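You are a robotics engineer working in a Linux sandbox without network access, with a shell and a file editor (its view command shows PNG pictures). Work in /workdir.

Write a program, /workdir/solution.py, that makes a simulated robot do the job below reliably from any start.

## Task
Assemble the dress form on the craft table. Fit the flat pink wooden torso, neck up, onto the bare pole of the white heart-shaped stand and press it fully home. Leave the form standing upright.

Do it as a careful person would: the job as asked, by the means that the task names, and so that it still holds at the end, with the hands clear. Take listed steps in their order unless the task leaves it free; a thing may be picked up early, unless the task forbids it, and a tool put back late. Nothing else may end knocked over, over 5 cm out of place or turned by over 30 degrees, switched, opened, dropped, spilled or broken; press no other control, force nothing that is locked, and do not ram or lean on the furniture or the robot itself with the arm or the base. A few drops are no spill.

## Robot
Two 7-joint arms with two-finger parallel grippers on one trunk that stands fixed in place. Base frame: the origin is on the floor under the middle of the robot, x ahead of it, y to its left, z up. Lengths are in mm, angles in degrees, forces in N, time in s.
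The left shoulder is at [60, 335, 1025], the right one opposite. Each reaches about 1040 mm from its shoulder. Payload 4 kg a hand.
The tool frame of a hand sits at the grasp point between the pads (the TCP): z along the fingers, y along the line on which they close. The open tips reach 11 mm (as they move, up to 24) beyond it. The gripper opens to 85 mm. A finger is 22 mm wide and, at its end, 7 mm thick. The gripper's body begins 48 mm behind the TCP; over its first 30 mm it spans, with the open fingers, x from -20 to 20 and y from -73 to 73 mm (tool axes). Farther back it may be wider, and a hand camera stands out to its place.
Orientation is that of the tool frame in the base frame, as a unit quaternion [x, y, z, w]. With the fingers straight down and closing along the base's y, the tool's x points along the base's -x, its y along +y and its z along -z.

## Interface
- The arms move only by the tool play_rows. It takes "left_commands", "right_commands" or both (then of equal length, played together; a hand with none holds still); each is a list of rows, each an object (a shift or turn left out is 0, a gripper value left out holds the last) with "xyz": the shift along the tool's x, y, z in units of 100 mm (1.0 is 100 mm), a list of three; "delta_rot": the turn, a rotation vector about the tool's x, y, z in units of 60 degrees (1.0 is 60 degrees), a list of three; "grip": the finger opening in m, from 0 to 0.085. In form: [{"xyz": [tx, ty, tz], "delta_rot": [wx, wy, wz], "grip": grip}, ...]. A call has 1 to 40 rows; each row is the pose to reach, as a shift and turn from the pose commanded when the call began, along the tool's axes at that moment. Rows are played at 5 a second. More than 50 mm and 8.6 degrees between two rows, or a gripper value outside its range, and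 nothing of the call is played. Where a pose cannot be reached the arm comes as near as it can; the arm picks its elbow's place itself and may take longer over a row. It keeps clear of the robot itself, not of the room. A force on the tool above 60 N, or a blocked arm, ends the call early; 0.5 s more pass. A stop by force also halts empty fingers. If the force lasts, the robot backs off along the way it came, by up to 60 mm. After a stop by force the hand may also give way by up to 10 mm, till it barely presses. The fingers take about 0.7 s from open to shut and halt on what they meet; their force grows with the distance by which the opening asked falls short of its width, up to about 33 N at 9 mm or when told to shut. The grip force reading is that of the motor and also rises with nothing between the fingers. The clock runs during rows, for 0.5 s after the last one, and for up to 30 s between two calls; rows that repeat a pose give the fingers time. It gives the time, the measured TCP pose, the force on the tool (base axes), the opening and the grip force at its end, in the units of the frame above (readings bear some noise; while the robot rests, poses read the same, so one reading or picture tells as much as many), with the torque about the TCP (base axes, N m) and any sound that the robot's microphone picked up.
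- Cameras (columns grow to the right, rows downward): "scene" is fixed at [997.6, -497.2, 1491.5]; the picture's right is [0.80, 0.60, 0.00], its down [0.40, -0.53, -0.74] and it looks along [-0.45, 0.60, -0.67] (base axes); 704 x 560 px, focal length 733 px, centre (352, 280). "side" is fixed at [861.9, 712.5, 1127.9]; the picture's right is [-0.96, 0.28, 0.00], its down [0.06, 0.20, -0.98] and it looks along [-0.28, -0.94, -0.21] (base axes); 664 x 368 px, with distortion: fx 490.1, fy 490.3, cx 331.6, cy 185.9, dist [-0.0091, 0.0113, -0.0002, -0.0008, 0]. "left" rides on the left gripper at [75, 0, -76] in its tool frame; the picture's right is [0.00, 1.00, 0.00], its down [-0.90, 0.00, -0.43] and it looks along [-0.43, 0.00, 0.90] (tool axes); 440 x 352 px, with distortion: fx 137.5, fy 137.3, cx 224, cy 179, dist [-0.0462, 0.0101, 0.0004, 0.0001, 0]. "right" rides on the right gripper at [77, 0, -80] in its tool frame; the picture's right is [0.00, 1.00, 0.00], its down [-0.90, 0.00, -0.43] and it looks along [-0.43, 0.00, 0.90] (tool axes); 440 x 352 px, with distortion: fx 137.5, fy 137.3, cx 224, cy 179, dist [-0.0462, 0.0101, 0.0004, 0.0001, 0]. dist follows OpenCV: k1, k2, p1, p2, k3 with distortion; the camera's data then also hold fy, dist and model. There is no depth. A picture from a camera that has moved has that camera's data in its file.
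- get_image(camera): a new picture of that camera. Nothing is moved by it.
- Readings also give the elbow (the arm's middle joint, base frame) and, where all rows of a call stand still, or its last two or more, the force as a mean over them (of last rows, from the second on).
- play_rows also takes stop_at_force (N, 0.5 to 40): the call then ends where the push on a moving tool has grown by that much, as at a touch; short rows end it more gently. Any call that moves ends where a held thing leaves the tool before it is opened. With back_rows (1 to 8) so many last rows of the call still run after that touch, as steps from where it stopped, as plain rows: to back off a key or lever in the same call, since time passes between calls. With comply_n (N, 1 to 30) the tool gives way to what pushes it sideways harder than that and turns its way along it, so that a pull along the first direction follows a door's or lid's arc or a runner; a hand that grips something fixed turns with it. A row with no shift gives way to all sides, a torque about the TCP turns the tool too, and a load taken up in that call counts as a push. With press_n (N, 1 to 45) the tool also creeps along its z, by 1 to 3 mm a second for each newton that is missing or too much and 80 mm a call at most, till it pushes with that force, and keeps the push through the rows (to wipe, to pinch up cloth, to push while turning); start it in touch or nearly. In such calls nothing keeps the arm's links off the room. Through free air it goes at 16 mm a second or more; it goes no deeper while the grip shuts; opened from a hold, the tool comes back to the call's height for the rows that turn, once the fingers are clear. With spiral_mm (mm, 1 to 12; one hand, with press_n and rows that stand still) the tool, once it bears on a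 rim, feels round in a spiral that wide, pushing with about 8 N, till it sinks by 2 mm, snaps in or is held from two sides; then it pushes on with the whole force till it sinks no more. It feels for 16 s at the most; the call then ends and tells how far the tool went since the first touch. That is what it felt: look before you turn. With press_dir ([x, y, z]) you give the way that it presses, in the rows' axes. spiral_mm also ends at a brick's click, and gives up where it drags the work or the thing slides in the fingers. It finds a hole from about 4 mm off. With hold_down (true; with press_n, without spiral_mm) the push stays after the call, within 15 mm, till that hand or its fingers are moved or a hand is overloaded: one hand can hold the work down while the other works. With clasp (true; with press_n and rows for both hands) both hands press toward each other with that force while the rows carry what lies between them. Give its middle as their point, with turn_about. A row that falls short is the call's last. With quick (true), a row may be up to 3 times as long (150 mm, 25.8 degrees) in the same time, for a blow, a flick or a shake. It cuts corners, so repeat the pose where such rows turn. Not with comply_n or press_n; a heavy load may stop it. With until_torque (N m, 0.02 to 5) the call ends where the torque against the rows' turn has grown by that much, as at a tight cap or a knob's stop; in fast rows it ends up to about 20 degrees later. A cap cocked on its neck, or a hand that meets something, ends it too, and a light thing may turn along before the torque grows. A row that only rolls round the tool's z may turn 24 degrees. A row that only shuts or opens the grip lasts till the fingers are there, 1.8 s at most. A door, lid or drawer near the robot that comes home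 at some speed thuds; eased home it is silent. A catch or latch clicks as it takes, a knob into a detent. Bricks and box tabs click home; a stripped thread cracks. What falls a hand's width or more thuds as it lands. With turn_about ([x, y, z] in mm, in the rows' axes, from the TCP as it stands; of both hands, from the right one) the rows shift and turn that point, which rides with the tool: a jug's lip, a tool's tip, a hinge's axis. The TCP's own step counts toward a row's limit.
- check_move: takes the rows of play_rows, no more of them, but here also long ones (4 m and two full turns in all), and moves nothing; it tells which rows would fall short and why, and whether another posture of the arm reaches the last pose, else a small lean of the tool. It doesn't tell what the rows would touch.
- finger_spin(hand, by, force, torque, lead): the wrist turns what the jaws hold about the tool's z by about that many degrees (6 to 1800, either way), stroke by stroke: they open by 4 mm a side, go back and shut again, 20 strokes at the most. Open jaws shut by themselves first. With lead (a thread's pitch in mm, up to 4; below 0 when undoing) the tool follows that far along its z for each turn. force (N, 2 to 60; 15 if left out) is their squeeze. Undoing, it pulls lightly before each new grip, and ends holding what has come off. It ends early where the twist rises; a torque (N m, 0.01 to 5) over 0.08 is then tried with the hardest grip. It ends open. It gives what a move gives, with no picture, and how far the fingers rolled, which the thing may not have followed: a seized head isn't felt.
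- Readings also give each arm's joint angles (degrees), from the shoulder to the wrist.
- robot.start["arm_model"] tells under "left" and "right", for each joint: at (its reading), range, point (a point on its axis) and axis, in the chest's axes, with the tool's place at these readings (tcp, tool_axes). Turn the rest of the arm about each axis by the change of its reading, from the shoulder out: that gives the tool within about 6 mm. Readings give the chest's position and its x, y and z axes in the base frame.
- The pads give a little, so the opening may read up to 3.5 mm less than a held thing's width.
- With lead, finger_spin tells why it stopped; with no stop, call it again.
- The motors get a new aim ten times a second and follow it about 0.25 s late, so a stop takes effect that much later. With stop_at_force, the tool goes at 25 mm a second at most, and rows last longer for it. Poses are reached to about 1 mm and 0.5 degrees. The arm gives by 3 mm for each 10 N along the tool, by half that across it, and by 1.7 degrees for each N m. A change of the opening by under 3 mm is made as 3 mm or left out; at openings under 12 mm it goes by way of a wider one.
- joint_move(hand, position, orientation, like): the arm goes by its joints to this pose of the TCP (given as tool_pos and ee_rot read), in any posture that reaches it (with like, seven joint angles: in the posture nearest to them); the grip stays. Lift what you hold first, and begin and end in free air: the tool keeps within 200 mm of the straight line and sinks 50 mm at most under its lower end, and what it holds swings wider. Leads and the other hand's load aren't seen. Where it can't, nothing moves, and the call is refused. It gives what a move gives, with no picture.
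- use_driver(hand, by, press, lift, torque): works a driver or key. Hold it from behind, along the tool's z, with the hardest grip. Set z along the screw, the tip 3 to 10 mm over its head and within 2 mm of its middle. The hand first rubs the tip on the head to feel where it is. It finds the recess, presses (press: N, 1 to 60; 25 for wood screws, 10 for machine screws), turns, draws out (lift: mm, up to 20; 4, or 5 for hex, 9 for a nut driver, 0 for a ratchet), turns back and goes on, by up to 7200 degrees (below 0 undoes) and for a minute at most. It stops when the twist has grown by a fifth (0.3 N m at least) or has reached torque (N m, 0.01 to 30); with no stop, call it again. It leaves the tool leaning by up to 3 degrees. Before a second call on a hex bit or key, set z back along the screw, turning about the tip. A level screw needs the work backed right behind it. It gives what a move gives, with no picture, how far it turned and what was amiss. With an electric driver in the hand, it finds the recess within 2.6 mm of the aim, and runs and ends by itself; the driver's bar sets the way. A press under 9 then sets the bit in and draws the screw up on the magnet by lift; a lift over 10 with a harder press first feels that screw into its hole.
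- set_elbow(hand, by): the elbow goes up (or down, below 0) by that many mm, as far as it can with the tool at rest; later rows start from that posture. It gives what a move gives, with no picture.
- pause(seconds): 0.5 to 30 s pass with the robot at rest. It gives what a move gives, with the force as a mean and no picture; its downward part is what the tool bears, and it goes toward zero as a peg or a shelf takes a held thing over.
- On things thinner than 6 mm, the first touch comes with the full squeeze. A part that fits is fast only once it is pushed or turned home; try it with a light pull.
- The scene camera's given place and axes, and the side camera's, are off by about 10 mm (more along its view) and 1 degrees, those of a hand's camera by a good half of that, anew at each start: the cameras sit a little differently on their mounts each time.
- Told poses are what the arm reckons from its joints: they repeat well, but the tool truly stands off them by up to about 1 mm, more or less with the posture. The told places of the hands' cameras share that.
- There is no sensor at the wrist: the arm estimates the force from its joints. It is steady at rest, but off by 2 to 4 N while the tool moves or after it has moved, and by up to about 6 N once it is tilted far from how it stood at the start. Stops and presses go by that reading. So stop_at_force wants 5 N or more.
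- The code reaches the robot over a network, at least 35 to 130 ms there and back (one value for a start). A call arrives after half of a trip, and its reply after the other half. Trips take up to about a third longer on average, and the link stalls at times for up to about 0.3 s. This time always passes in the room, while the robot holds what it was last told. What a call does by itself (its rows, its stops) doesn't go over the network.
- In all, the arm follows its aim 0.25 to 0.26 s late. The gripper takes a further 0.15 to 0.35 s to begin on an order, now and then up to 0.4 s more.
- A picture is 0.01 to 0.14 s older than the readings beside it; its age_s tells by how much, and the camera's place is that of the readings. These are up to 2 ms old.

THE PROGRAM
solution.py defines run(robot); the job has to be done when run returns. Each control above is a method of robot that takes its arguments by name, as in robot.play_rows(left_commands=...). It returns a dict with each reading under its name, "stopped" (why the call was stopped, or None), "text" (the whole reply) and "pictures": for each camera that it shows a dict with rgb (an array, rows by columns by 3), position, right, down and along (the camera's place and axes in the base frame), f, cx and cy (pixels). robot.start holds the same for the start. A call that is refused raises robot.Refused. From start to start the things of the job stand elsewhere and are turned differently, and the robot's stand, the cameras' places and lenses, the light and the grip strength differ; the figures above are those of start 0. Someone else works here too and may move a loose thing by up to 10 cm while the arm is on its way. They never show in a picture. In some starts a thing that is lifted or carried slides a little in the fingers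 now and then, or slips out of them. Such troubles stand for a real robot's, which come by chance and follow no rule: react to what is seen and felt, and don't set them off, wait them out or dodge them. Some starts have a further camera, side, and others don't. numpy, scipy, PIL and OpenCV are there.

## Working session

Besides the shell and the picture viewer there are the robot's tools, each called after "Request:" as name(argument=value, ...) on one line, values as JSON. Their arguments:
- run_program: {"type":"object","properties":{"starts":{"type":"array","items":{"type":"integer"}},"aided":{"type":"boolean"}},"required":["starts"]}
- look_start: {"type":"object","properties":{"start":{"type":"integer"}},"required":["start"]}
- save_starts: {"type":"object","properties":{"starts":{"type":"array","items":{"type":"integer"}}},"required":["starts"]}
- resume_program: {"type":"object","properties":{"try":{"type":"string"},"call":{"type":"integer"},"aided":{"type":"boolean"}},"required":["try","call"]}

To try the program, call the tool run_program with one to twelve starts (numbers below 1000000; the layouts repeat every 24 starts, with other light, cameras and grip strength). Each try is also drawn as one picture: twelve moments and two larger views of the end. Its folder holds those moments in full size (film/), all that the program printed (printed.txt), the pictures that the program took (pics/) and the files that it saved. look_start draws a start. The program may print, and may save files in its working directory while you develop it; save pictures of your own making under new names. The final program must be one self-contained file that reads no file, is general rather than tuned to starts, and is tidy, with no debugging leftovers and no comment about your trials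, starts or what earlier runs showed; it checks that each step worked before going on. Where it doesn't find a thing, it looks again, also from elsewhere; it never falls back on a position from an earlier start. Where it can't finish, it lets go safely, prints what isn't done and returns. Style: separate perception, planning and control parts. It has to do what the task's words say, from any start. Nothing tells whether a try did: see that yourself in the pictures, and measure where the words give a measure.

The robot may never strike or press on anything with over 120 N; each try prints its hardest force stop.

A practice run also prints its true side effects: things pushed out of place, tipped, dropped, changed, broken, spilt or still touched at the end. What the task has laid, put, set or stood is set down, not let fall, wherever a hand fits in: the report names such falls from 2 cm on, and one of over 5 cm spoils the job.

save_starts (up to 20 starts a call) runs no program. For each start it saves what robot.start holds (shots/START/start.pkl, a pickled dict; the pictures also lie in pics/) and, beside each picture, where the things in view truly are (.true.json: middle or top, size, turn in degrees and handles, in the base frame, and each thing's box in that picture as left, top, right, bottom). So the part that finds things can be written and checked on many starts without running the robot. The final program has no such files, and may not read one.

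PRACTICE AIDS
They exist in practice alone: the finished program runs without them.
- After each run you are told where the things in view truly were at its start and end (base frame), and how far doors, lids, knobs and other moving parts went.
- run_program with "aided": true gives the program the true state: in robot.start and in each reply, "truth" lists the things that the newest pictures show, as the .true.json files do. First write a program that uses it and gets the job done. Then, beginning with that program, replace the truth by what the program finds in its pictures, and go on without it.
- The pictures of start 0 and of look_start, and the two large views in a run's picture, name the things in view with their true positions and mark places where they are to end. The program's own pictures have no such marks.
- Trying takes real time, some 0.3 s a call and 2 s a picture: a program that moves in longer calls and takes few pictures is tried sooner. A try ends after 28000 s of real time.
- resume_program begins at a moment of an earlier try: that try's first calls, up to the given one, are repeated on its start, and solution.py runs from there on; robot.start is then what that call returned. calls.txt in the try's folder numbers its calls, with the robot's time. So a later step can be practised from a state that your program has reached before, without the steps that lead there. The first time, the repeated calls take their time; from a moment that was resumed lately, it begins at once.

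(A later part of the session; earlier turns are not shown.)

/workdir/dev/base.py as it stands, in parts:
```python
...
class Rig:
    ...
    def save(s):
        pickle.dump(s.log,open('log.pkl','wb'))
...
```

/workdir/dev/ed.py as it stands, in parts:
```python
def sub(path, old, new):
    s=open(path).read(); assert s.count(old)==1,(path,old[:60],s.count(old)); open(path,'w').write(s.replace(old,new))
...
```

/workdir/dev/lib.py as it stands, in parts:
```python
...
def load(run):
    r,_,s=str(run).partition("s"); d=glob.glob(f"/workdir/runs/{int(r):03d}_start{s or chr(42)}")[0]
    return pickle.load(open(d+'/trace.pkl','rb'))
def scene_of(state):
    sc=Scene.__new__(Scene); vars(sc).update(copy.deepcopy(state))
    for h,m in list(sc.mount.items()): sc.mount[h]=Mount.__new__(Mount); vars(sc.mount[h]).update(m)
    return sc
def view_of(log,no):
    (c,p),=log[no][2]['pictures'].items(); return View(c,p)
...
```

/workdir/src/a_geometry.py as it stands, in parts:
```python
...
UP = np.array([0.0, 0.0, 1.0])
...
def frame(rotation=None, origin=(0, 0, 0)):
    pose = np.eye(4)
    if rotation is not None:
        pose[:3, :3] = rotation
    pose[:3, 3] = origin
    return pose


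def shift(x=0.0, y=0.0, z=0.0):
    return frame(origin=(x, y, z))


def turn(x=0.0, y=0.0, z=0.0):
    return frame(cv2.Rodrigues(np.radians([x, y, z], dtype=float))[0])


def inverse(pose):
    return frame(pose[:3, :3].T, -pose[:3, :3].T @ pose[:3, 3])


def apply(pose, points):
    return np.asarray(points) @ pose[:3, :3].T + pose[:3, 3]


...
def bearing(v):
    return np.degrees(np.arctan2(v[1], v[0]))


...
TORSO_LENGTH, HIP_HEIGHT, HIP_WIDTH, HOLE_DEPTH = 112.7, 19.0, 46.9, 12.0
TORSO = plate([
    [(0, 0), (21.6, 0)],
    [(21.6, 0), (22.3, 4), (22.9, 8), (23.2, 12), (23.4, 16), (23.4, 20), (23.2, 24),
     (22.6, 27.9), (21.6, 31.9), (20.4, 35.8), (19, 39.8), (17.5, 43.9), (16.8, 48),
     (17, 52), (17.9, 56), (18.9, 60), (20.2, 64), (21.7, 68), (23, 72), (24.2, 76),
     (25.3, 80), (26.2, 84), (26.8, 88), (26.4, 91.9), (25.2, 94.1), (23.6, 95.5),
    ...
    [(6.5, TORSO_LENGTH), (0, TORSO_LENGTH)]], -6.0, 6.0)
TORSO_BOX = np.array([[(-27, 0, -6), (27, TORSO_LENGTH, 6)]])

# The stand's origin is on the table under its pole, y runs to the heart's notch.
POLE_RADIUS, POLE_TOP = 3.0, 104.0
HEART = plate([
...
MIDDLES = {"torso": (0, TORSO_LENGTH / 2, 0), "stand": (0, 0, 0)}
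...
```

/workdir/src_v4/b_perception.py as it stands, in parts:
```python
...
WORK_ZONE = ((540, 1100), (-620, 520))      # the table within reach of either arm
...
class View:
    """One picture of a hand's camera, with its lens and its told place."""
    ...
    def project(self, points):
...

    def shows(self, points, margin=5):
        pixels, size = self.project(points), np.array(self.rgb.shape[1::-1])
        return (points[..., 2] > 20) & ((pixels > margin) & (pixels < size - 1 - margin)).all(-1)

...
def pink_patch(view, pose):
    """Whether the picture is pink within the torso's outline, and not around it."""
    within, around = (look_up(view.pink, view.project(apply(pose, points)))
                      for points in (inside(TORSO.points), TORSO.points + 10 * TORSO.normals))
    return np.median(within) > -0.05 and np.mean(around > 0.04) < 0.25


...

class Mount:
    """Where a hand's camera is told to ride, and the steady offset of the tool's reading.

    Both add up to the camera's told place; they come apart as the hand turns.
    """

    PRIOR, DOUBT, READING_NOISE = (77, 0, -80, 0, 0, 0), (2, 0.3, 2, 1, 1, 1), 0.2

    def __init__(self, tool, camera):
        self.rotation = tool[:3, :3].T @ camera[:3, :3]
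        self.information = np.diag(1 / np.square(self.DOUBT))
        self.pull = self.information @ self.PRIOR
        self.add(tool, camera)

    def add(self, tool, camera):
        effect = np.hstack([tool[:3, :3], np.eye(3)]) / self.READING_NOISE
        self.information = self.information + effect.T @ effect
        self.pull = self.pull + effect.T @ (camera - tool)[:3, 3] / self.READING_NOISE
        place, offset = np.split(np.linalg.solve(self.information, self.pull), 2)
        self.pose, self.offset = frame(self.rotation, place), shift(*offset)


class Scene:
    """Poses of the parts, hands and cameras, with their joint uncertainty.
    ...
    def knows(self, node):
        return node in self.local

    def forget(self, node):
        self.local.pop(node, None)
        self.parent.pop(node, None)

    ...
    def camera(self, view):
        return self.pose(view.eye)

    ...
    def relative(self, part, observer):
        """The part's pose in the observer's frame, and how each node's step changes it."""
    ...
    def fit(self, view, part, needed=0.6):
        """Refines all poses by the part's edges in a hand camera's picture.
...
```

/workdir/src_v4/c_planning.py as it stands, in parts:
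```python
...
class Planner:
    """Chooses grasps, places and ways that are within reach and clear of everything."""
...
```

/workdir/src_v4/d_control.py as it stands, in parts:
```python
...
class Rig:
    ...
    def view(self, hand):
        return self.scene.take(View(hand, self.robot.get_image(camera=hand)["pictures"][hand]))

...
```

```bash
cd /workdir; cat src/e_task.py
```

```text
# ---------------------------------------------------------------------- task

class Job:
    """The steps of the assembly; each checks its outcome and raises Setback if it failed."""

    PRESS_FORCE, NECK_FORCE, FIRM = 20.0, 32.0, 14.0
    SEARCH_PLACES = ((800, 170), (960, 130), (690, 140), (850, 400))
    MOST_SETBACKS, MOST_IN_A_ROW = 16, 5

    def __init__(self, robot):
        self.rig = Rig(robot)
        self.scene, self.planner = self.rig.scene, self.rig.planner
        self.dip = None             # how steeply the hand that fits the torso is to hold it
        self.pressed_home = False

    def hole_offset(self):
        """Where the mouth of the hole is, from the top of the pole."""
        return self.scene.pose("torso")[:3, 3] - self.scene.pole_top()

    def look(self, hand, parts=("stand", "torso")):
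        """Takes a picture; returns which of the parts it shows."""
        view = self.rig.view(hand)
        return {part for part in parts if self.scene.track(view, part)}

    def step_aside(self, hand, *places):
        """Takes a free hand up and out of the way of work at these places."""
        side, tool = SIDE[hand], self.scene.pose(hand)
        beyond = max(side * place[1] for place in places) + 230
        if side * tool[1, 3] < beyond or tool[2, 3] < self.scene.pole_top()[2] + 60:
            place = (min(place[0] for place in places), side * beyond)
            self.rig.travel(hand, self.planner.lookout(hand, place), FULLY_OPEN)

    # Getting the torso into the hand that fits it

    def survey(self):
        """Looks over the table from more and more places until both parts are found."""
        seen = set()
        for x, y in self.SEARCH_PLACES:
            for hand in HANDS:
                self.rig.travel(hand, self.planner.lookout(hand, (x, SIDE[hand] * y)), FULLY_OPEN)
                seen |= self.look(hand)
            if len(seen) == 2:
                return
        raise Setback("cannot find the " + " or the ".join({"stand", "torso"} - seen))

    def close_on(self, hand, hold, grasp):
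        """Shuts the fingers; backs out if the torso is not between them as planned."""
        rig = self.rig
        former, rig.hold = rig.hold, None       # the other hand may lose it to this one
        if abs(rig.grip(hand, 0) - hold.width) > 4:
            rig.hold = former
            rig.grip(hand, hold.opening)
            rig.move(hand, self.scene.pose(hand) @ shift(z=-70))
            raise Setback("the fingers did not close on the torso")
        self.scene.place("torso", hand, inverse(grasp), hold.doubt, hold.place)
        rig.hold = hold

    def hover(self, hand):
        """Comes down over the lying torso, looking again at each stop; returns the grasp."""
        for back in (110, 40, 40, 40):
            before = self.scene.pose("torso")
            plan = self.planner.pick(hand, before, self.dip)
            if plan is None:
                raise Setback("the torso is out of reach")
            self.rig.travel(hand, before @ plan[1] @ shift(z=-back), HIPS.opening)
            if "torso" not in self.look(hand):
                raise Setback("the torso is not where it was")
            moved = to_step(inverse(before) @ self.scene.pose("torso"))
            if back < 50 and np.abs(moved).max() < 5:
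                return plan[1]
        raise Setback("the torso does not lie still")

    def pick(self, hand):
        """Lifts the torso off the table by its hips."""
        rig, scene = self.rig, self.scene
        self.step_aside(OTHER[hand], scene.middle("torso"))
        grasp = self.hover(hand)
        tool = scene.pose("torso") @ grasp
        rig.move(hand, tool @ shift(z=-14))
        rig.touch(hand, shift(z=-12) @ tool @ shift(z=-3))
        if not -11 < scene.pose(hand)[2, 3] - tool[2, 3] < 3:
            rig.move(hand, tool @ shift(z=-70))
            raise Setback("the fingers did not come down on the table")
        scene.feel_table(hand)
        growth = tip_reach(HIP_WIDTH) - tip_reach(scene.gap[hand])
        rig.move(hand, shift(z=scene.pose(hand)[2, 3] + growth - tool[2, 3]) @ tool)
        self.close_on(hand, HIPS, grasp)
        rig.move(hand, shift(z=30) @ scene.pose(hand), 12)

    def slide_nearer(self, partners):
        """Slides the lying torso over the table with closed fingertips."""
        rig, scene = self.rig, self.scene
        plan = self.planner.sliding(partners)
        if plan is None:
            raise Setback("the torso is out of reach")
        _, hand, tool, way = plan
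        start = scene.middle("torso")
        self.step_aside(OTHER[hand], start, start + way)
        rig.travel(hand, shift(z=130) @ tool @ shift(z=-60), FULLY_OPEN)
        if "torso" not in self.look(hand) or np.linalg.norm(scene.middle("torso") - start) > 10:
            raise Setback("the torso is not where it was")
        tool = shift(*scene.middle("torso") - start) @ tool
        rig.grip(hand, 0)
        rig.travel(hand, shift(z=25) @ tool)
        rig.touch(hand, shift(z=-8) @ tool)
        rig.wipe(hand, shift(*way) @ scene.pose(hand))
        scene.forget("torso")
        rig.travel(hand, self.planner.lookout(hand, (start + way)[:2]), FULLY_OPEN)
        if "torso" in self.look(hand) and np.linalg.norm(scene.middle("torso") - start) < 20:
            raise Setback("the torso does not slide")

    def fetch(self):
        """Finds both parts and picks the torso up, or slides it to where that can be done."""
        scene, planner = self.scene, self.planner
        self.survey()
        if scene.parent["torso"] == "stand":
            return
        planner.inland = planner.inland or scene.middle("torso")[0]
        partners = planner.partners()
        if not partners:
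            raise Setback("the stand is out of reach")
        plan = planner.roles(scene.pose("torso"), partners)
        if plan is None:
            self.slide_nearer(partners)
        else:
            _, giver, self.dip = plan
            self.pick(giver)

    def pass_over(self):
        """The free hand takes the torso by its faces, then the other lets go."""
        rig, scene, giver = self.rig, self.scene, self.rig.holder()
        taker = OTHER[giver]
        meeting, grasp = self.planner.meeting(giver, self.dip)
        self.step_aside(taker, meeting[:3, 3], scene.middle("torso"))
        rig.travel(giver, meeting @ scene.grasp())
        scene.loosen("torso", HIPS.doubt, HIPS.place)
        if "torso" not in self.look(giver):
            raise Setback("the torso has turned in the fingers")
        rig.travel(taker, shift(z=60) @ meeting @ grasp @ shift(z=-100), FACES.opening)
        self.look(taker, ["torso"])
        rig.travel(taker, scene.pose("torso") @ grasp @ shift(z=-90))
        rig.move(taker, scene.pose("torso") @ grasp, 12)
        self.close_on(taker, FACES, grasp)
        rig.grip(giver, FULLY_OPEN)
        rig.move(giver, scene.pose(giver) @ shift(z=-70))
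        self.look(giver)

    # Fitting it

    def over_pole(self, heading, rise, offset=(0, 0, 0)):
        """The tool's pose with the torso neck up, its hole this far from the pole's top."""
        grasp = self.scene.grasp()
        return upright(self.scene.pole_top() + rise * UP + offset, heading, grasp) @ grasp

    def present(self):
        """Brings the torso neck up over the pole, and the free hand's camera beside it."""
        rig, scene, holder = self.rig, self.scene, self.rig.holder()
        viewer = OTHER[holder]
        for _ in range(4):
            plan = self.planner.fitting(holder, scene.grasp())
            if plan is None:
                raise Setback("the stand is out of reach with this grasp")
            heading, top = plan[1], scene.pole_top()
            self.step_aside(viewer, top, scene.middle("torso"))
            above = self.over_pole(heading, 25)
            rise = max(above[2, 3] - scene.pose(holder)[2, 3], 0)
            rig.move(holder, shift(z=rise) @ scene.pose(holder), 15)
            rig.travel(holder, above)
            tool = self.planner.viewpoint(viewer, heading)
            rig.travel(viewer, shift(z=70) @ tool @ shift(z=-70), FULLY_OPEN)
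            scene.loosen("stand", (2, 2, 0, 0, 0, 2))
            if not self.look(viewer, ["stand"]):
                self.seek_stand(viewer)
            elif np.linalg.norm(scene.pole_top() - top) < 10:
                rig.move(viewer, tool)
                return heading
        raise Setback("the stand does not stay in its place")

    def seek_stand(self, hand):
        """Looks round the stand's last place, from high above the held torso."""
        for offset in ((0, 60), (0, -60), (-100, 0), (100, 0), (0, 200), (0, -200)):
            tool = self.planner.lookout(hand, self.scene.pole_top()[:2] + offset, 380)
            if self.planner.clearance(hand, tool, FULLY_OPEN) > 25:
                self.rig.travel(hand, tool)
                if self.look(hand, ["stand"]):
                    return
        raise Setback("cannot find the stand")

    def watch(self):
        """Measures the hole against the pole anew, with each hand's camera across the other's."""
        scene, holder = self.scene, self.rig.holder()
        top = scene.pole_top()
        scene.loosen("torso", (1.5, 1.5, 0.3, 0.1, 0.1, 2.5), FACES.place)
        scene.loosen("stand", (1.5, 1.5, 0, 0, 0, 1))
        scene.place(OTHER[holder], None, np.eye(4), (1, 1, 1, 0.3, 0.3, 0.3))
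        across, along = self.rig.view(OTHER[holder]), self.rig.view(holder)
        if not scene.track(across, "stand") or np.linalg.norm(scene.pole_top() - top) > 15:
            raise Setback("the stand is not where it was")
        if not scene.track(across, "torso"):
            scene.loosen("torso", (5, 5, 0, 0, 0, 12), FACES.place)
            if not scene.track(across, "torso"):
                raise Setback("the torso is not in the fingers as it was")
        for part in ("stand", "torso"):
            scene.fit(along, part)

    def tap(self, heading, offset):
        """Lowers the torso lightly; returns whether the pole slid into the hole."""
        rig, holder = self.rig, self.rig.holder()
        rig.move(holder, self.over_pole(heading, 2.5, offset), 3)
        for depth in (3, 6, 9):
            rig.push(holder, self.over_pole(heading, -depth, offset))
            if self.hole_offset()[2] > 1.6 - depth:
                return False
        self.watch()
        return self.hole_offset()[2] < -6 and np.linalg.norm(self.hole_offset()[:2]) < 3

    def thread(self, heading):
        """Gets the pole into the hole, measuring before each try."""
        rig, holder = self.rig, self.rig.holder()
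        self.watch()
        rig.move(holder, self.over_pole(heading, 6), 6)
        for offset in tap_offsets():
            self.watch()
            if self.tap(heading, apply(turn(z=heading), offset)):
                return
            rig.push(holder, shift(z=5 - self.hole_offset()[2]) @ self.scene.pose(holder), 3)
        raise Setback("the pole does not find the hole")

    def press(self, hand, limit):
        """Pushes straight down, firmly past the fit's snap or up to the limit; eases off."""
        rig = self.rig
        heard, start, rest = len(rig.sounds), self.scene.pose(hand), rig.force(hand)[2]
        for travel in np.arange(12, limit + 14, 4):
            rig.push(hand, shift(z=-travel) @ start)
            self.pressed_home = any("snap" in s or "click" in s for s in rig.sounds[heard:])
            sunk = start[2, 3] - self.scene.pose(hand)[2, 3]
            force = rig.force(hand)[2] - rest
            if force > (self.FIRM if self.pressed_home else limit) or sunk > 10:
                break
        rig.push(hand, shift(z=-sunk) @ start, 4)
        return force

    def fit_torso(self):
        """Sets the torso on the pole, presses it home and lets go."""
        rig, scene, holder = self.rig, self.scene, self.rig.holder()
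        heading = self.present()
        self.thread(heading)
        seated = upright(scene.pole_top() - HOLE_DEPTH * UP, heading, scene.grasp())
        scene.place("torso", "stand", inverse(scene.pose("stand")) @ seated, scene.SEATED_DOUBT)
        rig.hold = None
        self.press(holder, self.PRESS_FORCE)
        rig.grip(holder, FACES.opening)
        rig.move(holder, scene.pose(holder) @ shift(z=-70), 12)

    def press_neck(self):
        """Presses on the neck with the side of the closed fingers, which cannot slip off it."""
        rig = self.rig
        neck = apply(self.scene.pose("torso"), [0, TORSO_LENGTH, 0])
        hand, tool = self.planner.neck_press(neck)
        self.step_aside(OTHER[hand], neck)
        rig.travel(hand, shift(z=20) @ tool, 0)
        rig.move(hand, shift(z=2) @ tool, 5)
        if self.press(hand, self.NECK_FORCE) > self.NECK_FORCE - 4:
            self.pressed_home = True
        rig.move(hand, shift(z=20) @ tool, 5)
        rig.move(hand, shift(z=20) @ tool @ shift(z=-90))

    def inspect(self):
        """Whether the form stands upright with the torso home on its pole."""
        scene = self.scene
        scene.loosen("stand", (2, 2, 0, 0, 0, 2))
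        seen = self.look("left") | self.look("right")
        if (len(seen) < 2 or self.hole_offset()[2] > -8
                or angle_between(scene.pose("torso")[:3, 1], UP) > 8):
            scene.forget("torso")
            raise Setback("the torso is not seen on the pole")
        return self.pressed_home

    # The whole job

    def release(self, way):
        """Lowers the holding hand this way until it or the torso is down, and lets go."""
        rig, scene, holder = self.rig, self.scene, self.rig.holder()
        rig.touch(holder, shift(*way) @ scene.pose(holder))
        opening, rig.hold = rig.hold.width + 14, None
        scene.forget("torso")
        rig.grip(holder, opening)
        rig.move(holder, shift(z=10) @ scene.pose(holder) @ shift(z=-80), 8)

    def put_back(self):
        """Lays the held torso on the table again."""
        rig, scene, holder = self.rig, self.scene, self.rig.holder()
        rig.move(holder, shift(z=25) @ scene.pose(holder), 8)
        plan = self.planner.laying(holder)
        if plan is None:
            raise Setback("no place to lay the torso down")
        _, tool, way = plan
        self.step_aside(OTHER[holder], tool[:3, 3], scene.middle("torso"))
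        rig.travel(holder, tool)
        self.release(way)

    def withdraw(self):
        """Takes both hands back and up."""
        for hand in HANDS:
            tool = shift(z=40) @ self.scene.pose(hand) @ shift(z=-60)
            with contextlib.suppress(Setback):
                self.rig.move(hand, self.planner.drawn_in(hand, tool))

    def advance(self, setbacks_in_a_row):
        """Does the next step that the state of things calls for; returns whether all is done."""
        if self.rig.hold and setbacks_in_a_row >= 2:
            self.put_back()
        elif self.rig.hold is FACES:
            self.fit_torso()
        elif self.rig.hold is HIPS:
            self.pass_over()
        elif self.scene.parent.get("torso") != "stand":
            self.fetch()
        elif self.inspect():
            return True
        else:
            self.press_neck()
        return False

    def assemble(self):
        """Works until the form is seen assembled or the setbacks pile up; returns which."""
        setbacks = in_a_row = 0
        for _ in range(4 * self.MOST_SETBACKS):
            try:
                if self.advance(in_a_row):
                    return True
                in_a_row = 0
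            except Setback as setback:
                print("Setback:", setback)
                setbacks, in_a_row = setbacks + 1, in_a_row + 1
                if setbacks >= self.MOST_SETBACKS or in_a_row >= self.MOST_IN_A_ROW:
                    break
        return False

    def let_go(self):
        """Sets a held torso down, in a good place if there is one, and clears the hands."""
        with contextlib.suppress(Setback):
            if self.rig.hold:
                self.put_back()
        with contextlib.suppress(Setback):
            if self.rig.hold:
                self.release((TABLE_HEIGHT - self.scene.middle("torso")[2]) * UP)
        self.withdraw()


def run(robot):
    job = Job(robot)
    done = job.assemble()
    job.let_go()
    print("The dress form is assembled." if done else
          "Not done: the torso is not pressed home on the stand's pole.")
```

```bash
cd /workdir; cp -r src src_v5; cp solution.py solution_v5.py; cat dev/lib.py; cat dev/build.sh; cat dev/ed.py; ls dev; cat dev/x_drop.py; ls runs | wc -l; ls shots | head -50 | tr '\n' ' '
```

```text
import sys,glob,pickle,time
src=''.join(open(f).read() for f in sorted(glob.glob('/workdir/src/[a-e]_*.py')))
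exec(compile(src,'/tmp/all_src.py','exec')); open('/tmp/all_src.py','w').write(src)
from show import sheet
np.set_printoptions(precision=2,suppress=True,linewidth=200)
def draw(sc,view,parts=('stand','torso'),boxes=False,k=3):
    im=cv2.resize(view.rgb.astype('u1'),None,fx=k,fy=k,interpolation=cv2.INTER_CUBIC)
    def P(uv): return tuple(np.rint(((uv+.5)*k-.5)*16).astype(int).tolist())
    for part in parts:
        if not sc.knows(part): continue
        pose=inverse(sc.camera(view))@sc.pose(part)
        e=visible_edges(view,part,pose,sc.screens(view,part))
        for uv,g in zip(view.project(apply(pose,e.points)),e.group):
            cv2.circle(im,P(uv),14,[(0,255,0),(255,255,0),(0,255,255),(255,0,255),(0,0,255),(0,0,255)][g],-1,cv2.LINE_AA,4)
    if boxes:
        for T,B in sc.screens(view,'torso'):
            for b in B+[[2],[-2]]:
                c=np.array(list(itertools.product(*b.T)))
                for i in range(8):
                    for j in (1,2,4):
                        if not i&j:
                            q=apply(T,np.linspace(c[i],c[i|j],12)); q=q[view.shows(q,-30)]
                            uv=view.project(q)
                            for a,bb in zip(uv,uv[1:]): cv2.line(im,P(a),P(bb),(0,200,255),1,cv2.LINE_AA,4)
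    return im
def load(run):
    r,_,s=str(run).partition("s"); d=glob.glob(f"/workdir/runs/{int(r):03d}_start{s or chr(42)}")[0]
    return pickle.load(open(d+'/trace.pkl','rb'))
def scene_of(state):
    sc=Scene.__new__(Scene); vars(sc).update(copy.deepcopy(state))
    for h,m in list(sc.mount.items()): sc.mount[h]=Mount.__new__(Mount); vars(sc.mount[h]).update(m)
    return sc
def view_of(log,no):
    (c,p),=log[no][2]['pictures'].items(); return View(c,p)
def overlay(run,k,z=2,crop=None,after=True,data=None,boxes=False,parts=('stand','torso')):
    log,fits=data or load(run); no,cam,part,r,a,b=fits[k]
    sc=scene_of(b if after else a); v=view_of(log,no)
    im=draw(sc,v,k=z,boxes=boxes,parts=parts)
    if crop is not None:
        c=v.project(apply(inverse(sc.camera(v))@sc.pose(crop[0]),crop[1])); w,h=crop[2:]
        im=cv2.getRectSubPix(im,(w,h),tuple(((c+.5)*z).round()-.5))
    cv2.putText(im,f'{run}/{k} #{no} {cam} {part} {r and round(r,2)}',(5,18),0,.55,(255,255,255),2)
    return im
#!/bin/bash
# build.sh [final | EXPERIMENT_FILE]
cd /workdir; cat src/[a-e]_*.py > solution.py
if [ "$1" != final ]; then [ -n "$1" ] && cat dev/$1 >> solution.py; cat dev/trace.py >> solution.py; fi
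python -m py_compile solution.py && wc -l solution.py
def sub(path, old, new):
    s=open(path).read(); assert s.count(old)==1,(path,old[:60],s.count(old)); open(path,'w').write(s.replace(old,new))
def between(path, a, b, new):
    s=open(path).read(); i=s.index(a); j=s.index(b,i); open(path,'w').write(s[:i]+new+s[j:])
A,B,C,D,T=['/workdir/src/%s.py'%n for n in ('a_geometry','b_perception','c_planning','d_control','e_task')]
base.py
build.sh
calib.py
e1.py
e10.py
e11.py
e12.py
e13.py
e14.py
e2.py
e3.py
e4.py
e5.py
e6.py
e7.py
e8.py
e9.py
ed.py
kin.py
lib.py
outline.py
p1.py
p2.py
p3.py
p4.py
p5.py
p6.py
rp.py
shape.py
shape_g.py
show.py
sm.py
t1.py
t10.py
t11.py
t12.py
t13.py
t14.py
t15.py
t16.py
t17.py
t18.py
t19.py
t2.py
t20.py
t3.py
t4.py
t5.py
t6.py
t7.py
t8.py
t9.py
trace.py
v.py
vis0.py
x5.npy
x_drop.py
x_neck.py


# ======================= practice only: let the torso fall near the pole, once
import os
_thread = Job.thread
def _dropping(s, heading):
    if not getattr(s, 'dropped', False):
        rig, holder = s.rig, s.rig.holder()
        n = int(os.getcwd().split('start')[-1])
        off = {2: (0, 25, 0), 6: (0, 0, -18), 20: (0, 45, 0)}.get(n, (10, 60, 0))
        s.watch(); s.dropped = True
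        print('Setback: EXPERIMENT drop', off)
        rig.move(holder, s.over_pole(heading, 25, apply(turn(z=heading), off)), 6)
        hold, rig.hold = rig.hold, None
        rig.grip(holder, 40)
        rig.hold = hold
        rig.grip(holder, 0)
    return _thread(s, heading)
Job.thread = _dropping
108
0 1 10 11 12 13 14 15 16 17 18 19 2 20 21 22 23 24 25 26 27 28 29 3 30 31 32 33 34 35 36 37 38 39 4 5 6 7 8 9 
```

```bash
cd /workdir; python - <<'E'
import pickle, numpy as np, solution as S
st=pickle.load(open('shots/0/start.pkl','rb'))
sc=S.Scene(st); p=S.Planner(st,sc)
print(p.shoulder,p.upper_arm,p.forearm,p.hand_length)
E
cat runs/030_start1000/pics/056_left.json; sed -n 30,45p runs/030_start1000/calls.txt
```

```text
{'left': array([  60.1,  335.4, 1024.8]), 'right': array([  58. , -334.9, 1024.8])} 420.77497549165156 314.41587110068093 309.5006462028795
{"position": [781.7, 150.0, 1058.4], "right": [-0.1146, -0.9934, 0.0032], "down": [-0.9369, 0.107, -0.3329], "along": [0.3304, -0.0411, -0.943], "f": 137.5, "cx": 224.0, "cy": 179.0, "fy": 137.3, "dist": [-0.0462, 0.0101, 0.0004, 0.0001, 0], "model": "radial", "age_s": 0.05}30 42.9 s play_rows
31 44.5 s play_rows
32 46.3 s play_rows
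33 46.4 s get_image
34 46.6 s check_move
35 50.2 s play_rows
36 52.8 s play_rows
37 52.9 s check_move
38 55.4 s play_rows
39 55.5 s check_move
40 57.7 s play_rows
41 57.8 s get_image
42 58.6 s check_move
43 62.2 s play_rows
44 62.3 s get_image
45 63.2 s check_move
```

```bash
cd /workdir/dev; cat trace.py; cat show.py; cat > q1.py <<'E'
from lib import *
import json
from PIL import Image
def pic(path):
    d=json.load(open(path[:-4]+'.json')); d['rgb']=np.array(Image.open(path).convert('RGB')); return d
fs=['049_left','053_right','056_left','060_right','063_left','067_right']
ims=[]
for f in fs:
    v=View(f.split('_')[1],pic('/workdir/runs/030_start1000/pics/%s.png'%f))
    im=v.rgb.astype('u1').copy()
    im[(v.pink>-0.15)]=(0,0,160); im[v.pink>-0.05]=(0,160,160); im[v.pink>0.04]=(0,255,0)
    ims.append(cv2.resize(im,None,fx=1.5,fy=1.5,interpolation=cv2.INTER_NEAREST))
Image.fromarray(np.vstack([np.hstack(ims[:3]),np.hstack(ims[3:])])).save('/tmp/m.png')
E
python q1.py
```

```text
# ======================= development tracing (not part of the final program)
import pickle, time, traceback
_run = run
np.set_printoptions(precision=2, suppress=True, linewidth=220)
class _Tap:
    def __init__(s, r):
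        s._r = r; s.start = r.start; s.Refused = r.Refused; s.log = [('start', {}, r.start)]; s.t = 0; s.n = 0
    def __getattr__(s, name):
        f = getattr(s._r, name)
        def call(**kw):
            try: rep = f(**kw)
            except s.Refused as e:
                print('      REFUSED', name, e); s.log.append((name, kw, str(e))); raise
            s.log.append((name, kw, rep)); s.n += 1; s.t = rep.get('t', s.t)
            if name == 'check_move':
                if 'fall short' in rep['text']: print('      check:', rep['text'][:230].replace('\n', ' '))
            elif name != 'get_image':
                h = kw.get('hand') or ('left' if 'left_commands' in kw else 'right')
                print('   #%d t%.1f %s %s x%d' % (s.n, s.t, name[:5], h, len(kw.get(h + '_commands', []))), rep[h + '_tool_pos'], 'F', rep[h + '_wrist_force'], 'gap', rep[h + '_finger_gap'], rep[h + '_finger_force'], 'q', np.round(rep[h + '_joint angles']).astype(int).tolist(), rep.get('heard') or '', (rep['stopped'] or '')[:90])
            for t in rep.get('truth', []) if name == 'get_image' else []:
                if t['name'][:6] in ('heart-', 'pink t'): print('        truth', t['name'][:5], t.get('centre'), t.get('yaw'), t.get('tilt'))
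            return rep
        return call
_fits = []
def _plain(s): return {**vars(s), 'mount': {h: vars(m) for h, m in s.mount.items()}}
def _wrap():
    fit = Scene.fit
    def traced(s, view, part, *a, **k):
        before = s.pose(part); snap = copy.deepcopy(s)
        r = fit(s, view, part, *a, **k); T = s.pose(part)
        if not hasattr(view, 'no'): view.no = len(_T.log) - 1 - [n == 'get_image' and kw['camera'] == view.hand for n, kw, _ in _T.log[::-1]].index(True)
        _fits.append((view.no, view.hand, part, r, _plain(snap), _plain(copy.deepcopy(s))))
        if r is not None: print('      fit %d #%d %s %s %.2f' % (len(_fits) - 1, view.no, view.hand, part, r), apply(T, MIDDLES[part]), 'yaw %.1f' % bearing(T[:, 0]), 'moved', to_step(inverse(before) @ T), s.parent[part], 'table %.1f' % s.pose('table')[2, 3])
        return r
    Scene.fit = traced
    for name in [n for n in vars(Job) if callable(getattr(Job, n)) and n not in ('__init__', 'pole_top', 'hole_offset', 'over_pole', 'grasp', 'torso_middle', 'tap', 'hover', 'look', 'watch', 'advance', 'assemble', 'close_on')]:
        def mk(f, name):
            def g(s, *a, **k):
                print('>>', name, [x for x in a if isinstance(x, (str, float, int))], 't%.1f' % _T.t)
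                try: r = f(s, *a, **k)
                except Setback as e: print('<< SETBACK', name, e); raise
                return r
            return g
        setattr(Job, name, mk(getattr(Job, name), name))
    push = Rig.push
    def tpush(s, *a, **k):
        push(s, *a, **k); sc = s.scene
        if s.hold: print('        hole-pole', sc.pose('torso')[:3, 3] - apply(sc.pose('stand'), POLE_TOP * UP), 'tilt %.1f' % angle_between(sc.pose('torso')[:3, 1], UP))
    Rig.push = tpush
    watch = Job.watch
    def twatch(s):
        watch(s); g = inverse(s.scene.local['torso']); o = s.hole_offset()
        print('      WATCH off', o, 'in torso xz', (o @ s.scene.pose('torso')[:3, :3])[[0, 2]], 'grasp', g[:2, 3], 'dip %.1f' % np.degrees(np.arcsin(-g[1, 2])))
    Job.watch = twatch
    tap = Job.tap
    def ttap(s, h, o):
        r = tap(s, h, o)
        if not r: print('      MISS', s.hole_offset(), 'aimed', o)
        return r
    Job.tap = ttap
    global spot
    sp = spot
    def spot(*a, **k):
        r = sp(*a, **k); v = a[0]
        print('      spot', v.hand, a[2], [(*np.round(apply(T, MIDDLES[a[2]])[:2]).tolist(), round(float(np.median(look_up(v.pink, v.project(apply(inverse(a[1]) @ shift(z=a[3]) @ T, inside(TORSO.points)))))), 2)) for T in r]); return r
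def run(robot):
    global _T
    import sys; out = sys.stdout; sys.stdout = open('trace.txt', 'w')
    _T = _Tap(robot); _wrap()
    try: _run(_T)
    except Exception: traceback.print_exc(file=__import__('sys').stdout)
    finally:
        pickle.dump((_T.log, _fits), open('trace.pkl', 'wb'))
        print('END t', _T.t, 'calls', _T.n)
        sys.stdout.close(); sys.stdout = out; L = open('trace.txt').read().splitlines()
        print('\n'.join([l for l in L if l.startswith(('Setback', 'Not done', 'The dress', 'Traceback')) or 'Error' in l][-8:]), 'misses', sum('MISS' in l for l in L))
import pickle,sys,cv2,numpy as np
def pics(run):
    log=pickle.load(open(run+'/log.pkl','rb'))
    return [(n,c,p,r) for n,r in log for c,p in r.get('pictures',{}).items()]
def sheet(ims,cols,path,size=None):
    if size: ims=[cv2.resize(i,size,interpolation=cv2.INTER_CUBIC if size[0]>i.shape[1] else cv2.INTER_AREA) for i in ims]
    ims=list(ims)
    while len(ims)%cols: ims.append(ims[0]*0)
    cv2.imwrite(path,np.vstack([np.hstack(ims[i:i+cols]) for i in range(0,len(ims),cols)])[:,:,::-1])
```

View /tmp/m.png

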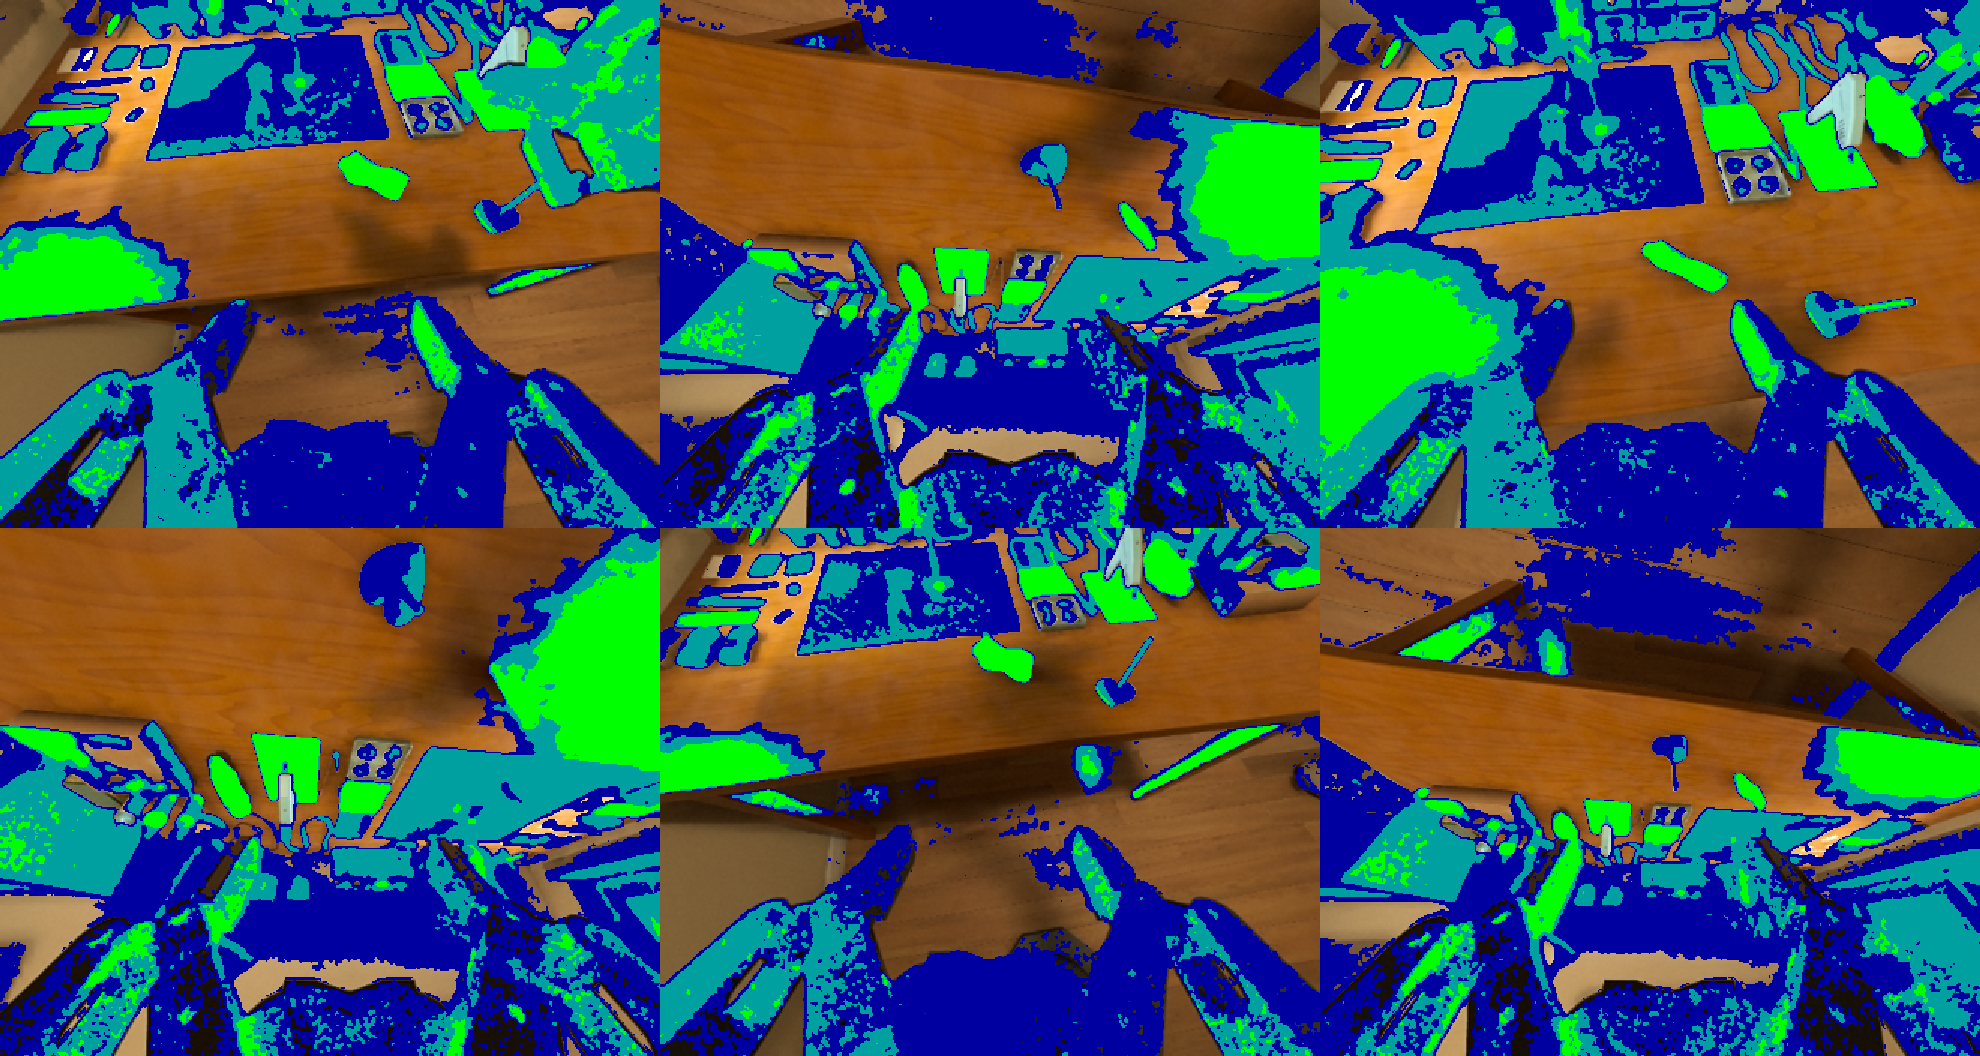

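```bash
cd /workdir/dev; python - <<'E'
from ed import *
sub(A,'''TORSO_BOX = np.array([[(-27, 0, -6), (27, TORSO_LENGTH, 6)]])
''','''TORSO_BOX = np.array([[(-27, 0, -6), (27, TORSO_LENGTH, 6)]])
ON_EDGE = (shift(z=22.6) @ turn(x=2.7) @ turn(y=90),        # resting on a hip and a shoulder
           turn(x=90))                                      # or on its bottom
''')
sub(B,'''    def shows(self, points, margin=5):''','''    def ray(self, pixel):
        """The direction in which this pixel looks."""
        slope = np.ones(3)
        for _ in range(8):
            slope[:2] += (pixel - self.project(slope)) / self.focal * [1, 1]
        return slope

    def shows(self, points, margin=5):'''.replace(" * [1, 1]",""))
sub(B,'''class Mount:''','''def silhouette(view, pose):
    """The pixels that the torso covers at this pose in the camera's frame."""
    right, left = np.split(TORSO.points[::2], 2)
    layers = np.vstack([right, left[::-1]]) + np.linspace(TORSO.low, TORSO.high, 7)[:, None, None] * UP
    mask = np.zeros(view.pink.shape, np.uint8)
    for outline in np.rint(view.project(apply(pose, layers))).astype(np.int32):
        cv2.fillPoly(mask, [outline], 1)
    return mask > 0


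def spot_on_edge(view, camera, table):
    """Likely poses on the table of a torso that stands on an edge, the best first.

    Each pink patch of the picture is matched with the torso's silhouettes at its place.
    """
    _, labels, sizes, centres = cv2.connectedComponentsWithStats(np.uint8(view.pink > 0.04))
    eye, options = inverse(table) @ camera, []
    for label, stance in itertools.product(np.flatnonzero(sizes[:, -1] > 80)[1:], ON_EDGE):
        sight, middle = eye[:3, :3] @ view.ray(centres[label]), apply(stance, MIDDLES["torso"])
        place = eye[:3, 3] + sight * (middle[2] - eye[2, 3]) / min(sight[2], -0.01)
        if not all(low < at < high for at, (low, high) in zip(place, WORK_ZONE)):
            continue
        patch = labels == label
        for yaw in range(0, 360, 10):
            pose = shift(*place[:2]) @ turn(z=yaw) @ shift(*-middle[:2]) @ stance
            mask = silhouette(view, inverse(eye) @ pose)
            options.append((np.count_nonzero(mask & patch) / np.count_nonzero(mask | patch), pose))
    return [(overlap,pose) for overlap, pose in sorted(options, key=lambda o: -o[0])[:6] if overlap > 0.55]


class Mount:''')
E
cat > q2.py <<'E'
from lib import *
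import json
from PIL import Image
print(len(TORSO.points))
for st in ON_EDGE:
    P=np.vstack([apply(st,TORSO.points+z*UP) for z in (-6,6)]); print(P[:,2].min(), apply(st,MIDDLES['torso']), P[P[:,1]<50,2].min(), P[P[:,1]>50,2].min() if st is ON_EDGE[0] else '')
def pic(path):
    d=json.load(open(path[:-4]+'.json')); d['rgb']=np.array(Image.open(path).convert('RGB')); return d
for f in sorted(glob.glob('/workdir/runs/030_start1000/pics/*t.png'))[9:26]:
    v=View(f.split('_')[-1][:-4],pic(f)); t=time.time()
    r=spot_on_edge(v,v.told,shift(z=760))
    print(f[-13:], '%.1fs'%(time.time()-t), [(round(o,2), np.round(apply(p,MIDDLES['torso'])).tolist(), round(bearing(p[:,1]))) for o,p in r[:4]])
E
python q2.py
```

```text
126
-0.026572567867631847 [ 0.   56.29 25.25] -0.026572567867631847 -0.023641044101402997
-3.6739403974420594e-16 [ 0.    0.   56.35] -3.6739403974420594e-16 Traceback (most recent call last):
  File "/workdir/dev/q2.py", line 11, in <module>
    r=spot_on_edge(v,v.told,shift(z=760))
  File "/tmp/all_src.py", line 445, in spot_on_edge
    mask = silhouette(view, inverse(eye) @ pose)
  File "/tmp/all_src.py", line 422, in silhouette
    right, left = np.split(TORSO.points[::2], 2)
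                  ~~~~~~~~^^^^^^^^^^^^^^^^^^^^^^
    raise ValueError(
        'array split does not result in an equal division') from None
ValueError: array split does not result in an equal division
```

```bash
cd /workdir/dev; python - <<'E'
from ed import *
sub(B,'''    right, left = np.split(TORSO.points[::2], 2)
    layers = np.vstack([right, left[::-1]]) + np.linspace(TORSO.low, TORSO.high, 7)[:, None, None] * UP
    mask = np.zeros(view.pink.shape, np.uint8)
    for outline in np.rint(view.project(apply(pose, layers))).astype(np.int32):
''','''    right, left = np.split(TORSO.points, 2)
    layers = np.vstack([right, left[::-1]]) + np.linspace(TORSO.low, TORSO.high, 7)[:, None, None] * UP
    mask = np.zeros(view.pink.shape, np.uint8)
    for outline in np.rint(view.project(apply(pose, layers))).astype(np.int32):
''')
E
python q2.py
```

```text
126
-0.026572567867631847 [ 0.   56.29 25.25] -0.026572567867631847 -0.023641044101402997
-3.6739403974420594e-16 [ 0.    0.   56.35] -3.6739403974420594e-16 
/049_left.png 0.1s [(np.float64(0.86), [880.0, 99.0, 25.0], 60), (np.float64(0.83), [880.0, 99.0, 25.0], -120), (np.float64(0.82), [880.0, 99.0, 25.0], -130), (np.float64(0.81), [880.0, 99.0, 25.0], 50)]
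053_right.png 0.1s [(np.float64(0.78), [852.0, 96.0, 25.0], -120), (np.float64(0.72), [852.0, 96.0, 25.0], 60), (np.float64(0.63), [852.0, 96.0, 25.0], -130), (np.float64(0.59), [852.0, 96.0, 25.0], 50)]
/056_left.png 0.1s [(np.float64(0.82), [877.0, 99.0, 25.0], 60), (np.float64(0.82), [877.0, 99.0, 25.0], -120), (np.float64(0.81), [877.0, 99.0, 25.0], -130), (np.float64(0.74), [877.0, 99.0, 25.0], 50)]
060_right.png 0.0s []
/063_left.png 0.1s [(np.float64(0.86), [881.0, 100.0, 25.0], 60), (np.float64(0.85), [881.0, 100.0, 25.0], -130), (np.float64(0.82), [881.0, 100.0, 25.0], 50), (np.float64(0.8), [881.0, 100.0, 25.0], -120)]
067_right.png 0.1s [(np.float64(0.8), [852.0, 97.0, 25.0], -130), (np.float64(0.77), [852.0, 97.0, 25.0], -120), (np.float64(0.74), [852.0, 97.0, 25.0], 60), (np.float64(0.73), [852.0, 97.0, 25.0], 50)]
/070_left.png 0.1s [(np.float64(0.83), [880.0, 91.0, 25.0], 60), (np.float64(0.82), [880.0, 91.0, 25.0], -130), (np.float64(0.81), [880.0, 91.0, 25.0], 50), (np.float64(0.8), [880.0, 91.0, 25.0], -120)]
074_right.png 0.1s [(np.float64(0.79), [1075.0, -364.0, 56.0], -120), (np.float64(0.79), [1075.0, -364.0, 56.0], 60), (np.float64(0.79), [1075.0, -364.0, 56.0], -130), (np.float64(0.79), [1075.0, -364.0, 56.0], 50)]
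/077_left.png 0.1s [(np.float64(0.85), [881.0, 99.0, 25.0], 60), (np.float64(0.83), [881.0, 99.0, 25.0], -130), (np.float64(0.83), [881.0, 99.0, 25.0], -120), (np.float64(0.81), [881.0, 99.0, 25.0], 50)]
081_right.png 0.1s [(np.float64(0.77), [851.0, 95.0, 25.0], -120), (np.float64(0.73), [851.0, 95.0, 25.0], 60), (np.float64(0.64), [851.0, 95.0, 25.0], -130), (np.float64(0.58), [825.0, 63.0, 56.0], 150)]
/084_left.png 0.1s [(np.float64(0.82), [877.0, 99.0, 25.0], 60), (np.float64(0.82), [877.0, 99.0, 25.0], -120), (np.float64(0.8), [877.0, 99.0, 25.0], -130), (np.float64(0.74), [877.0, 99.0, 25.0], 50)]
088_right.png 0.0s []
/091_left.png 0.1s [(np.float64(0.87), [882.0, 100.0, 25.0], 60), (np.float64(0.84), [882.0, 100.0, 25.0], -130), (np.float64(0.83), [882.0, 100.0, 25.0], 50), (np.float64(0.81), [882.0, 100.0, 25.0], -120)]
095_right.png 0.1s [(np.float64(0.79), [853.0, 98.0, 25.0], -130), (np.float64(0.77), [853.0, 98.0, 25.0], -120), (np.float64(0.74), [853.0, 98.0, 25.0], 60), (np.float64(0.73), [853.0, 98.0, 25.0], 50)]
/098_left.png 0.1s [(np.float64(0.83), [880.0, 91.0, 25.0], -130), (np.float64(0.83), [880.0, 91.0, 25.0], 60), (np.float64(0.8), [880.0, 91.0, 25.0], -120), (np.float64(0.8), [880.0, 91.0, 25.0], 50)]
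102_right.png 0.1s [(np.float64(0.76), [1080.0, -364.0, 56.0], -130), (np.float64(0.76), [1080.0, -364.0, 56.0], 50), (np.float64(0.74), [1080.0, -364.0, 56.0], -170), (np.float64(0.74), [1080.0, -364.0, 56.0], 10)]
/105_left.png 0.1s [(np.float64(0.85), [880.0, 99.0, 25.0], 60), (np.float64(0.83), [880.0, 99.0, 25.0], -130), (np.float64(0.82), [880.0, 99.0, 25.0], -120), (np.float64(0.81), [880.0, 99.0, 25.0], 50)]
```

```bash
cd /workdir/dev; cat > q3.py <<'E'
from lib import *
import os
part=int(sys.argv[1])
runs=sorted(glob.glob('/workdir/runs/02[2-9]_start*/trace.pkl'))[part::2]
n=0
for f in runs:
    log,fits=pickle.load(open(f,'rb'))
    seen=set()
    for no,cam,p,r,a,b in fits:
        if no in seen: continue
        seen.add(no)
        try: sc=scene_of(a)
        except Exception as e: continue
        v=view_of(log,no); n+=1
        known=sc.knows('torso') and (sc.parent['torso'],np.round(sc.middle('torso')))
        sc.forget('torso')
        for o,pose in spot_on_edge(v,sc.camera(v),sc.pose('table')):
            t=copy.deepcopy(sc); t.place('torso','table',pose,t.LYING_DOUBT,frame(pose[:3,:3].T,MIDDLES['torso']))
            s=t.fit(v,'torso') or 0
            if s>=0.6:
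                rel=t.relative('torso',v.eye)[0]
                print(f.split('/')[-2],no,cam,'ov %.2f sup %.2f'%(o,s),'patch',pink_patch(v,rel),np.round(t.middle('torso')),known,flush=True)
print('views',n)
E
(timeout 560 python q3.py 0 > /tmp/q30.txt 2>&1 &  timeout 560 python q3.py 1 > /tmp/q31.txt 2>&1; wait); cat /tmp/q30.txt /tmp/q31.txt | wc -l; tail -n1 /tmp/q30.txt /tmp/q31.txt; cat /tmp/q30.txt /tmp/q31.txt | grep sup | sort -k7 -r | head -50
```

```text
365
==> /tmp/q30.txt <==
views 819

==> /tmp/q31.txt <==
views 947
024_start21 118 left ov 0.80 sup 0.92 patch True [894. 111. 816.] False
024_start21 118 left ov 0.80 sup 0.92 patch True [894. 111. 816.] False
024_start21 118 left ov 0.80 sup 0.92 patch True [894. 111. 816.] False
024_start21 118 left ov 0.80 sup 0.92 patch True [894. 111. 816.] False
024_start21 94 left ov 0.80 sup 0.92 patch True [893. 111. 816.] False
024_start21 94 left ov 0.80 sup 0.92 patch True [893. 111. 816.] False
024_start21 94 left ov 0.80 sup 0.91 patch True [893. 112. 816.] False
024_start21 94 left ov 0.80 sup 0.91 patch True [893. 112. 816.] False
024_start21 52 left ov 0.83 sup 0.91 patch True [893. 112. 816.] False
024_start21 52 left ov 0.83 sup 0.91 patch True [893. 112. 816.] False
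024_start21 52 left ov 0.83 sup 0.91 patch True [893. 112. 816.] False
024_start21 52 left ov 0.83 sup 0.91 patch True [893. 112. 816.] False
024_start21 52 left ov 0.82 sup 0.91 patch True [893. 112. 816.] False
024_start21 52 left ov 0.82 sup 0.91 patch True [893. 112. 816.] False
024_start21 70 left ov 0.80 sup 0.89 patch True [894. 111. 816.] False
024_start21 70 left ov 0.80 sup 0.89 patch True [894. 111. 816.] False
024_start21 142 left ov 0.80 sup 0.89 patch True [894. 111. 816.] False
024_start21 142 left ov 0.80 sup 0.89 patch True [894. 111. 816.] False
024_start21 142 left ov 0.79 sup 0.89 patch True [894. 111. 816.] False
024_start21 142 left ov 0.79 sup 0.89 patch True [894. 111. 816.] False
024_start21 142 left ov 0.79 sup 0.89 patch True [894. 111. 816.] False
024_start21 142 left ov 0.79 sup 0.89 patch True [894. 111. 816.] False
024_start21 88 left ov 0.83 sup 0.89 patch True [893. 113. 816.] False
024_start21 88 left ov 0.83 sup 0.89 patch True [893. 113. 816.] False
024_start21 88 left ov 0.83 sup 0.89 patch True [893. 113. 816.] False
024_start21 88 left ov 0.83 sup 0.89 patch True [893. 113. 816.] False
026_start37 42 right ov 0.82 sup 0.89 patch True [1057. -106.  786.] ('right', array([784.,  28., 946.]))
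025_start6 66 left ov 0.81 sup 0.89 patch False [916. -90. 786.] False
025_start6 66 left ov 0.80 sup 0.89 patch False [916. -90. 786.] False
025_start6 66 left ov 0.71 sup 0.89 patch False [916. -90. 786.] False
024_start21 136 left ov 0.84 sup 0.88 patch True [893. 113. 816.] False
024_start21 136 left ov 0.84 sup 0.88 patch True [893. 113. 816.] False
024_start21 136 left ov 0.84 sup 0.88 patch True [893. 112. 816.] False
024_start21 136 left ov 0.84 sup 0.88 patch True [893. 112. 816.] False
024_start21 100 left ov 0.82 sup 0.88 patch True [893. 112. 816.] False
024_start21 100 left ov 0.82 sup 0.88 patch True [893. 112. 816.] False
024_start21 100 left ov 0.81 sup 0.88 patch True [893. 112. 816.] False
024_start21 100 left ov 0.81 sup 0.88 patch True [893. 112. 816.] False
025_start6 78 left ov 0.81 sup 0.87 patch True [916. -93. 786.] False
024_start21 88 left ov 0.84 sup 0.87 patch True [893. 113. 816.] False
024_start21 88 left ov 0.84 sup 0.87 patch True [893. 113. 816.] False
024_start21 64 left ov 0.85 sup 0.87 patch True [893. 112. 816.] False
024_start21 64 left ov 0.85 sup 0.87 patch True [893. 112. 816.] False
024_start21 136 left ov 0.85 sup 0.87 patch True [893. 112. 816.] False
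024_start21 136 left ov 0.85 sup 0.87 patch True [893. 112. 816.] False
025_start6 90 left ov 0.71 sup 0.87 patch False [916. -92. 786.] False
025_start6 114 left ov 0.80 sup 0.87 patch False [915. -90. 786.] False
025_start6 114 left ov 0.79 sup 0.87 patch False [915. -90. 786.] False
025_start6 114 left ov 0.71 sup 0.87 patch False [915. -90. 786.] False
025_start6 84 left ov 0.85 sup 0.86 patch True [917. -90. 786.] False
```

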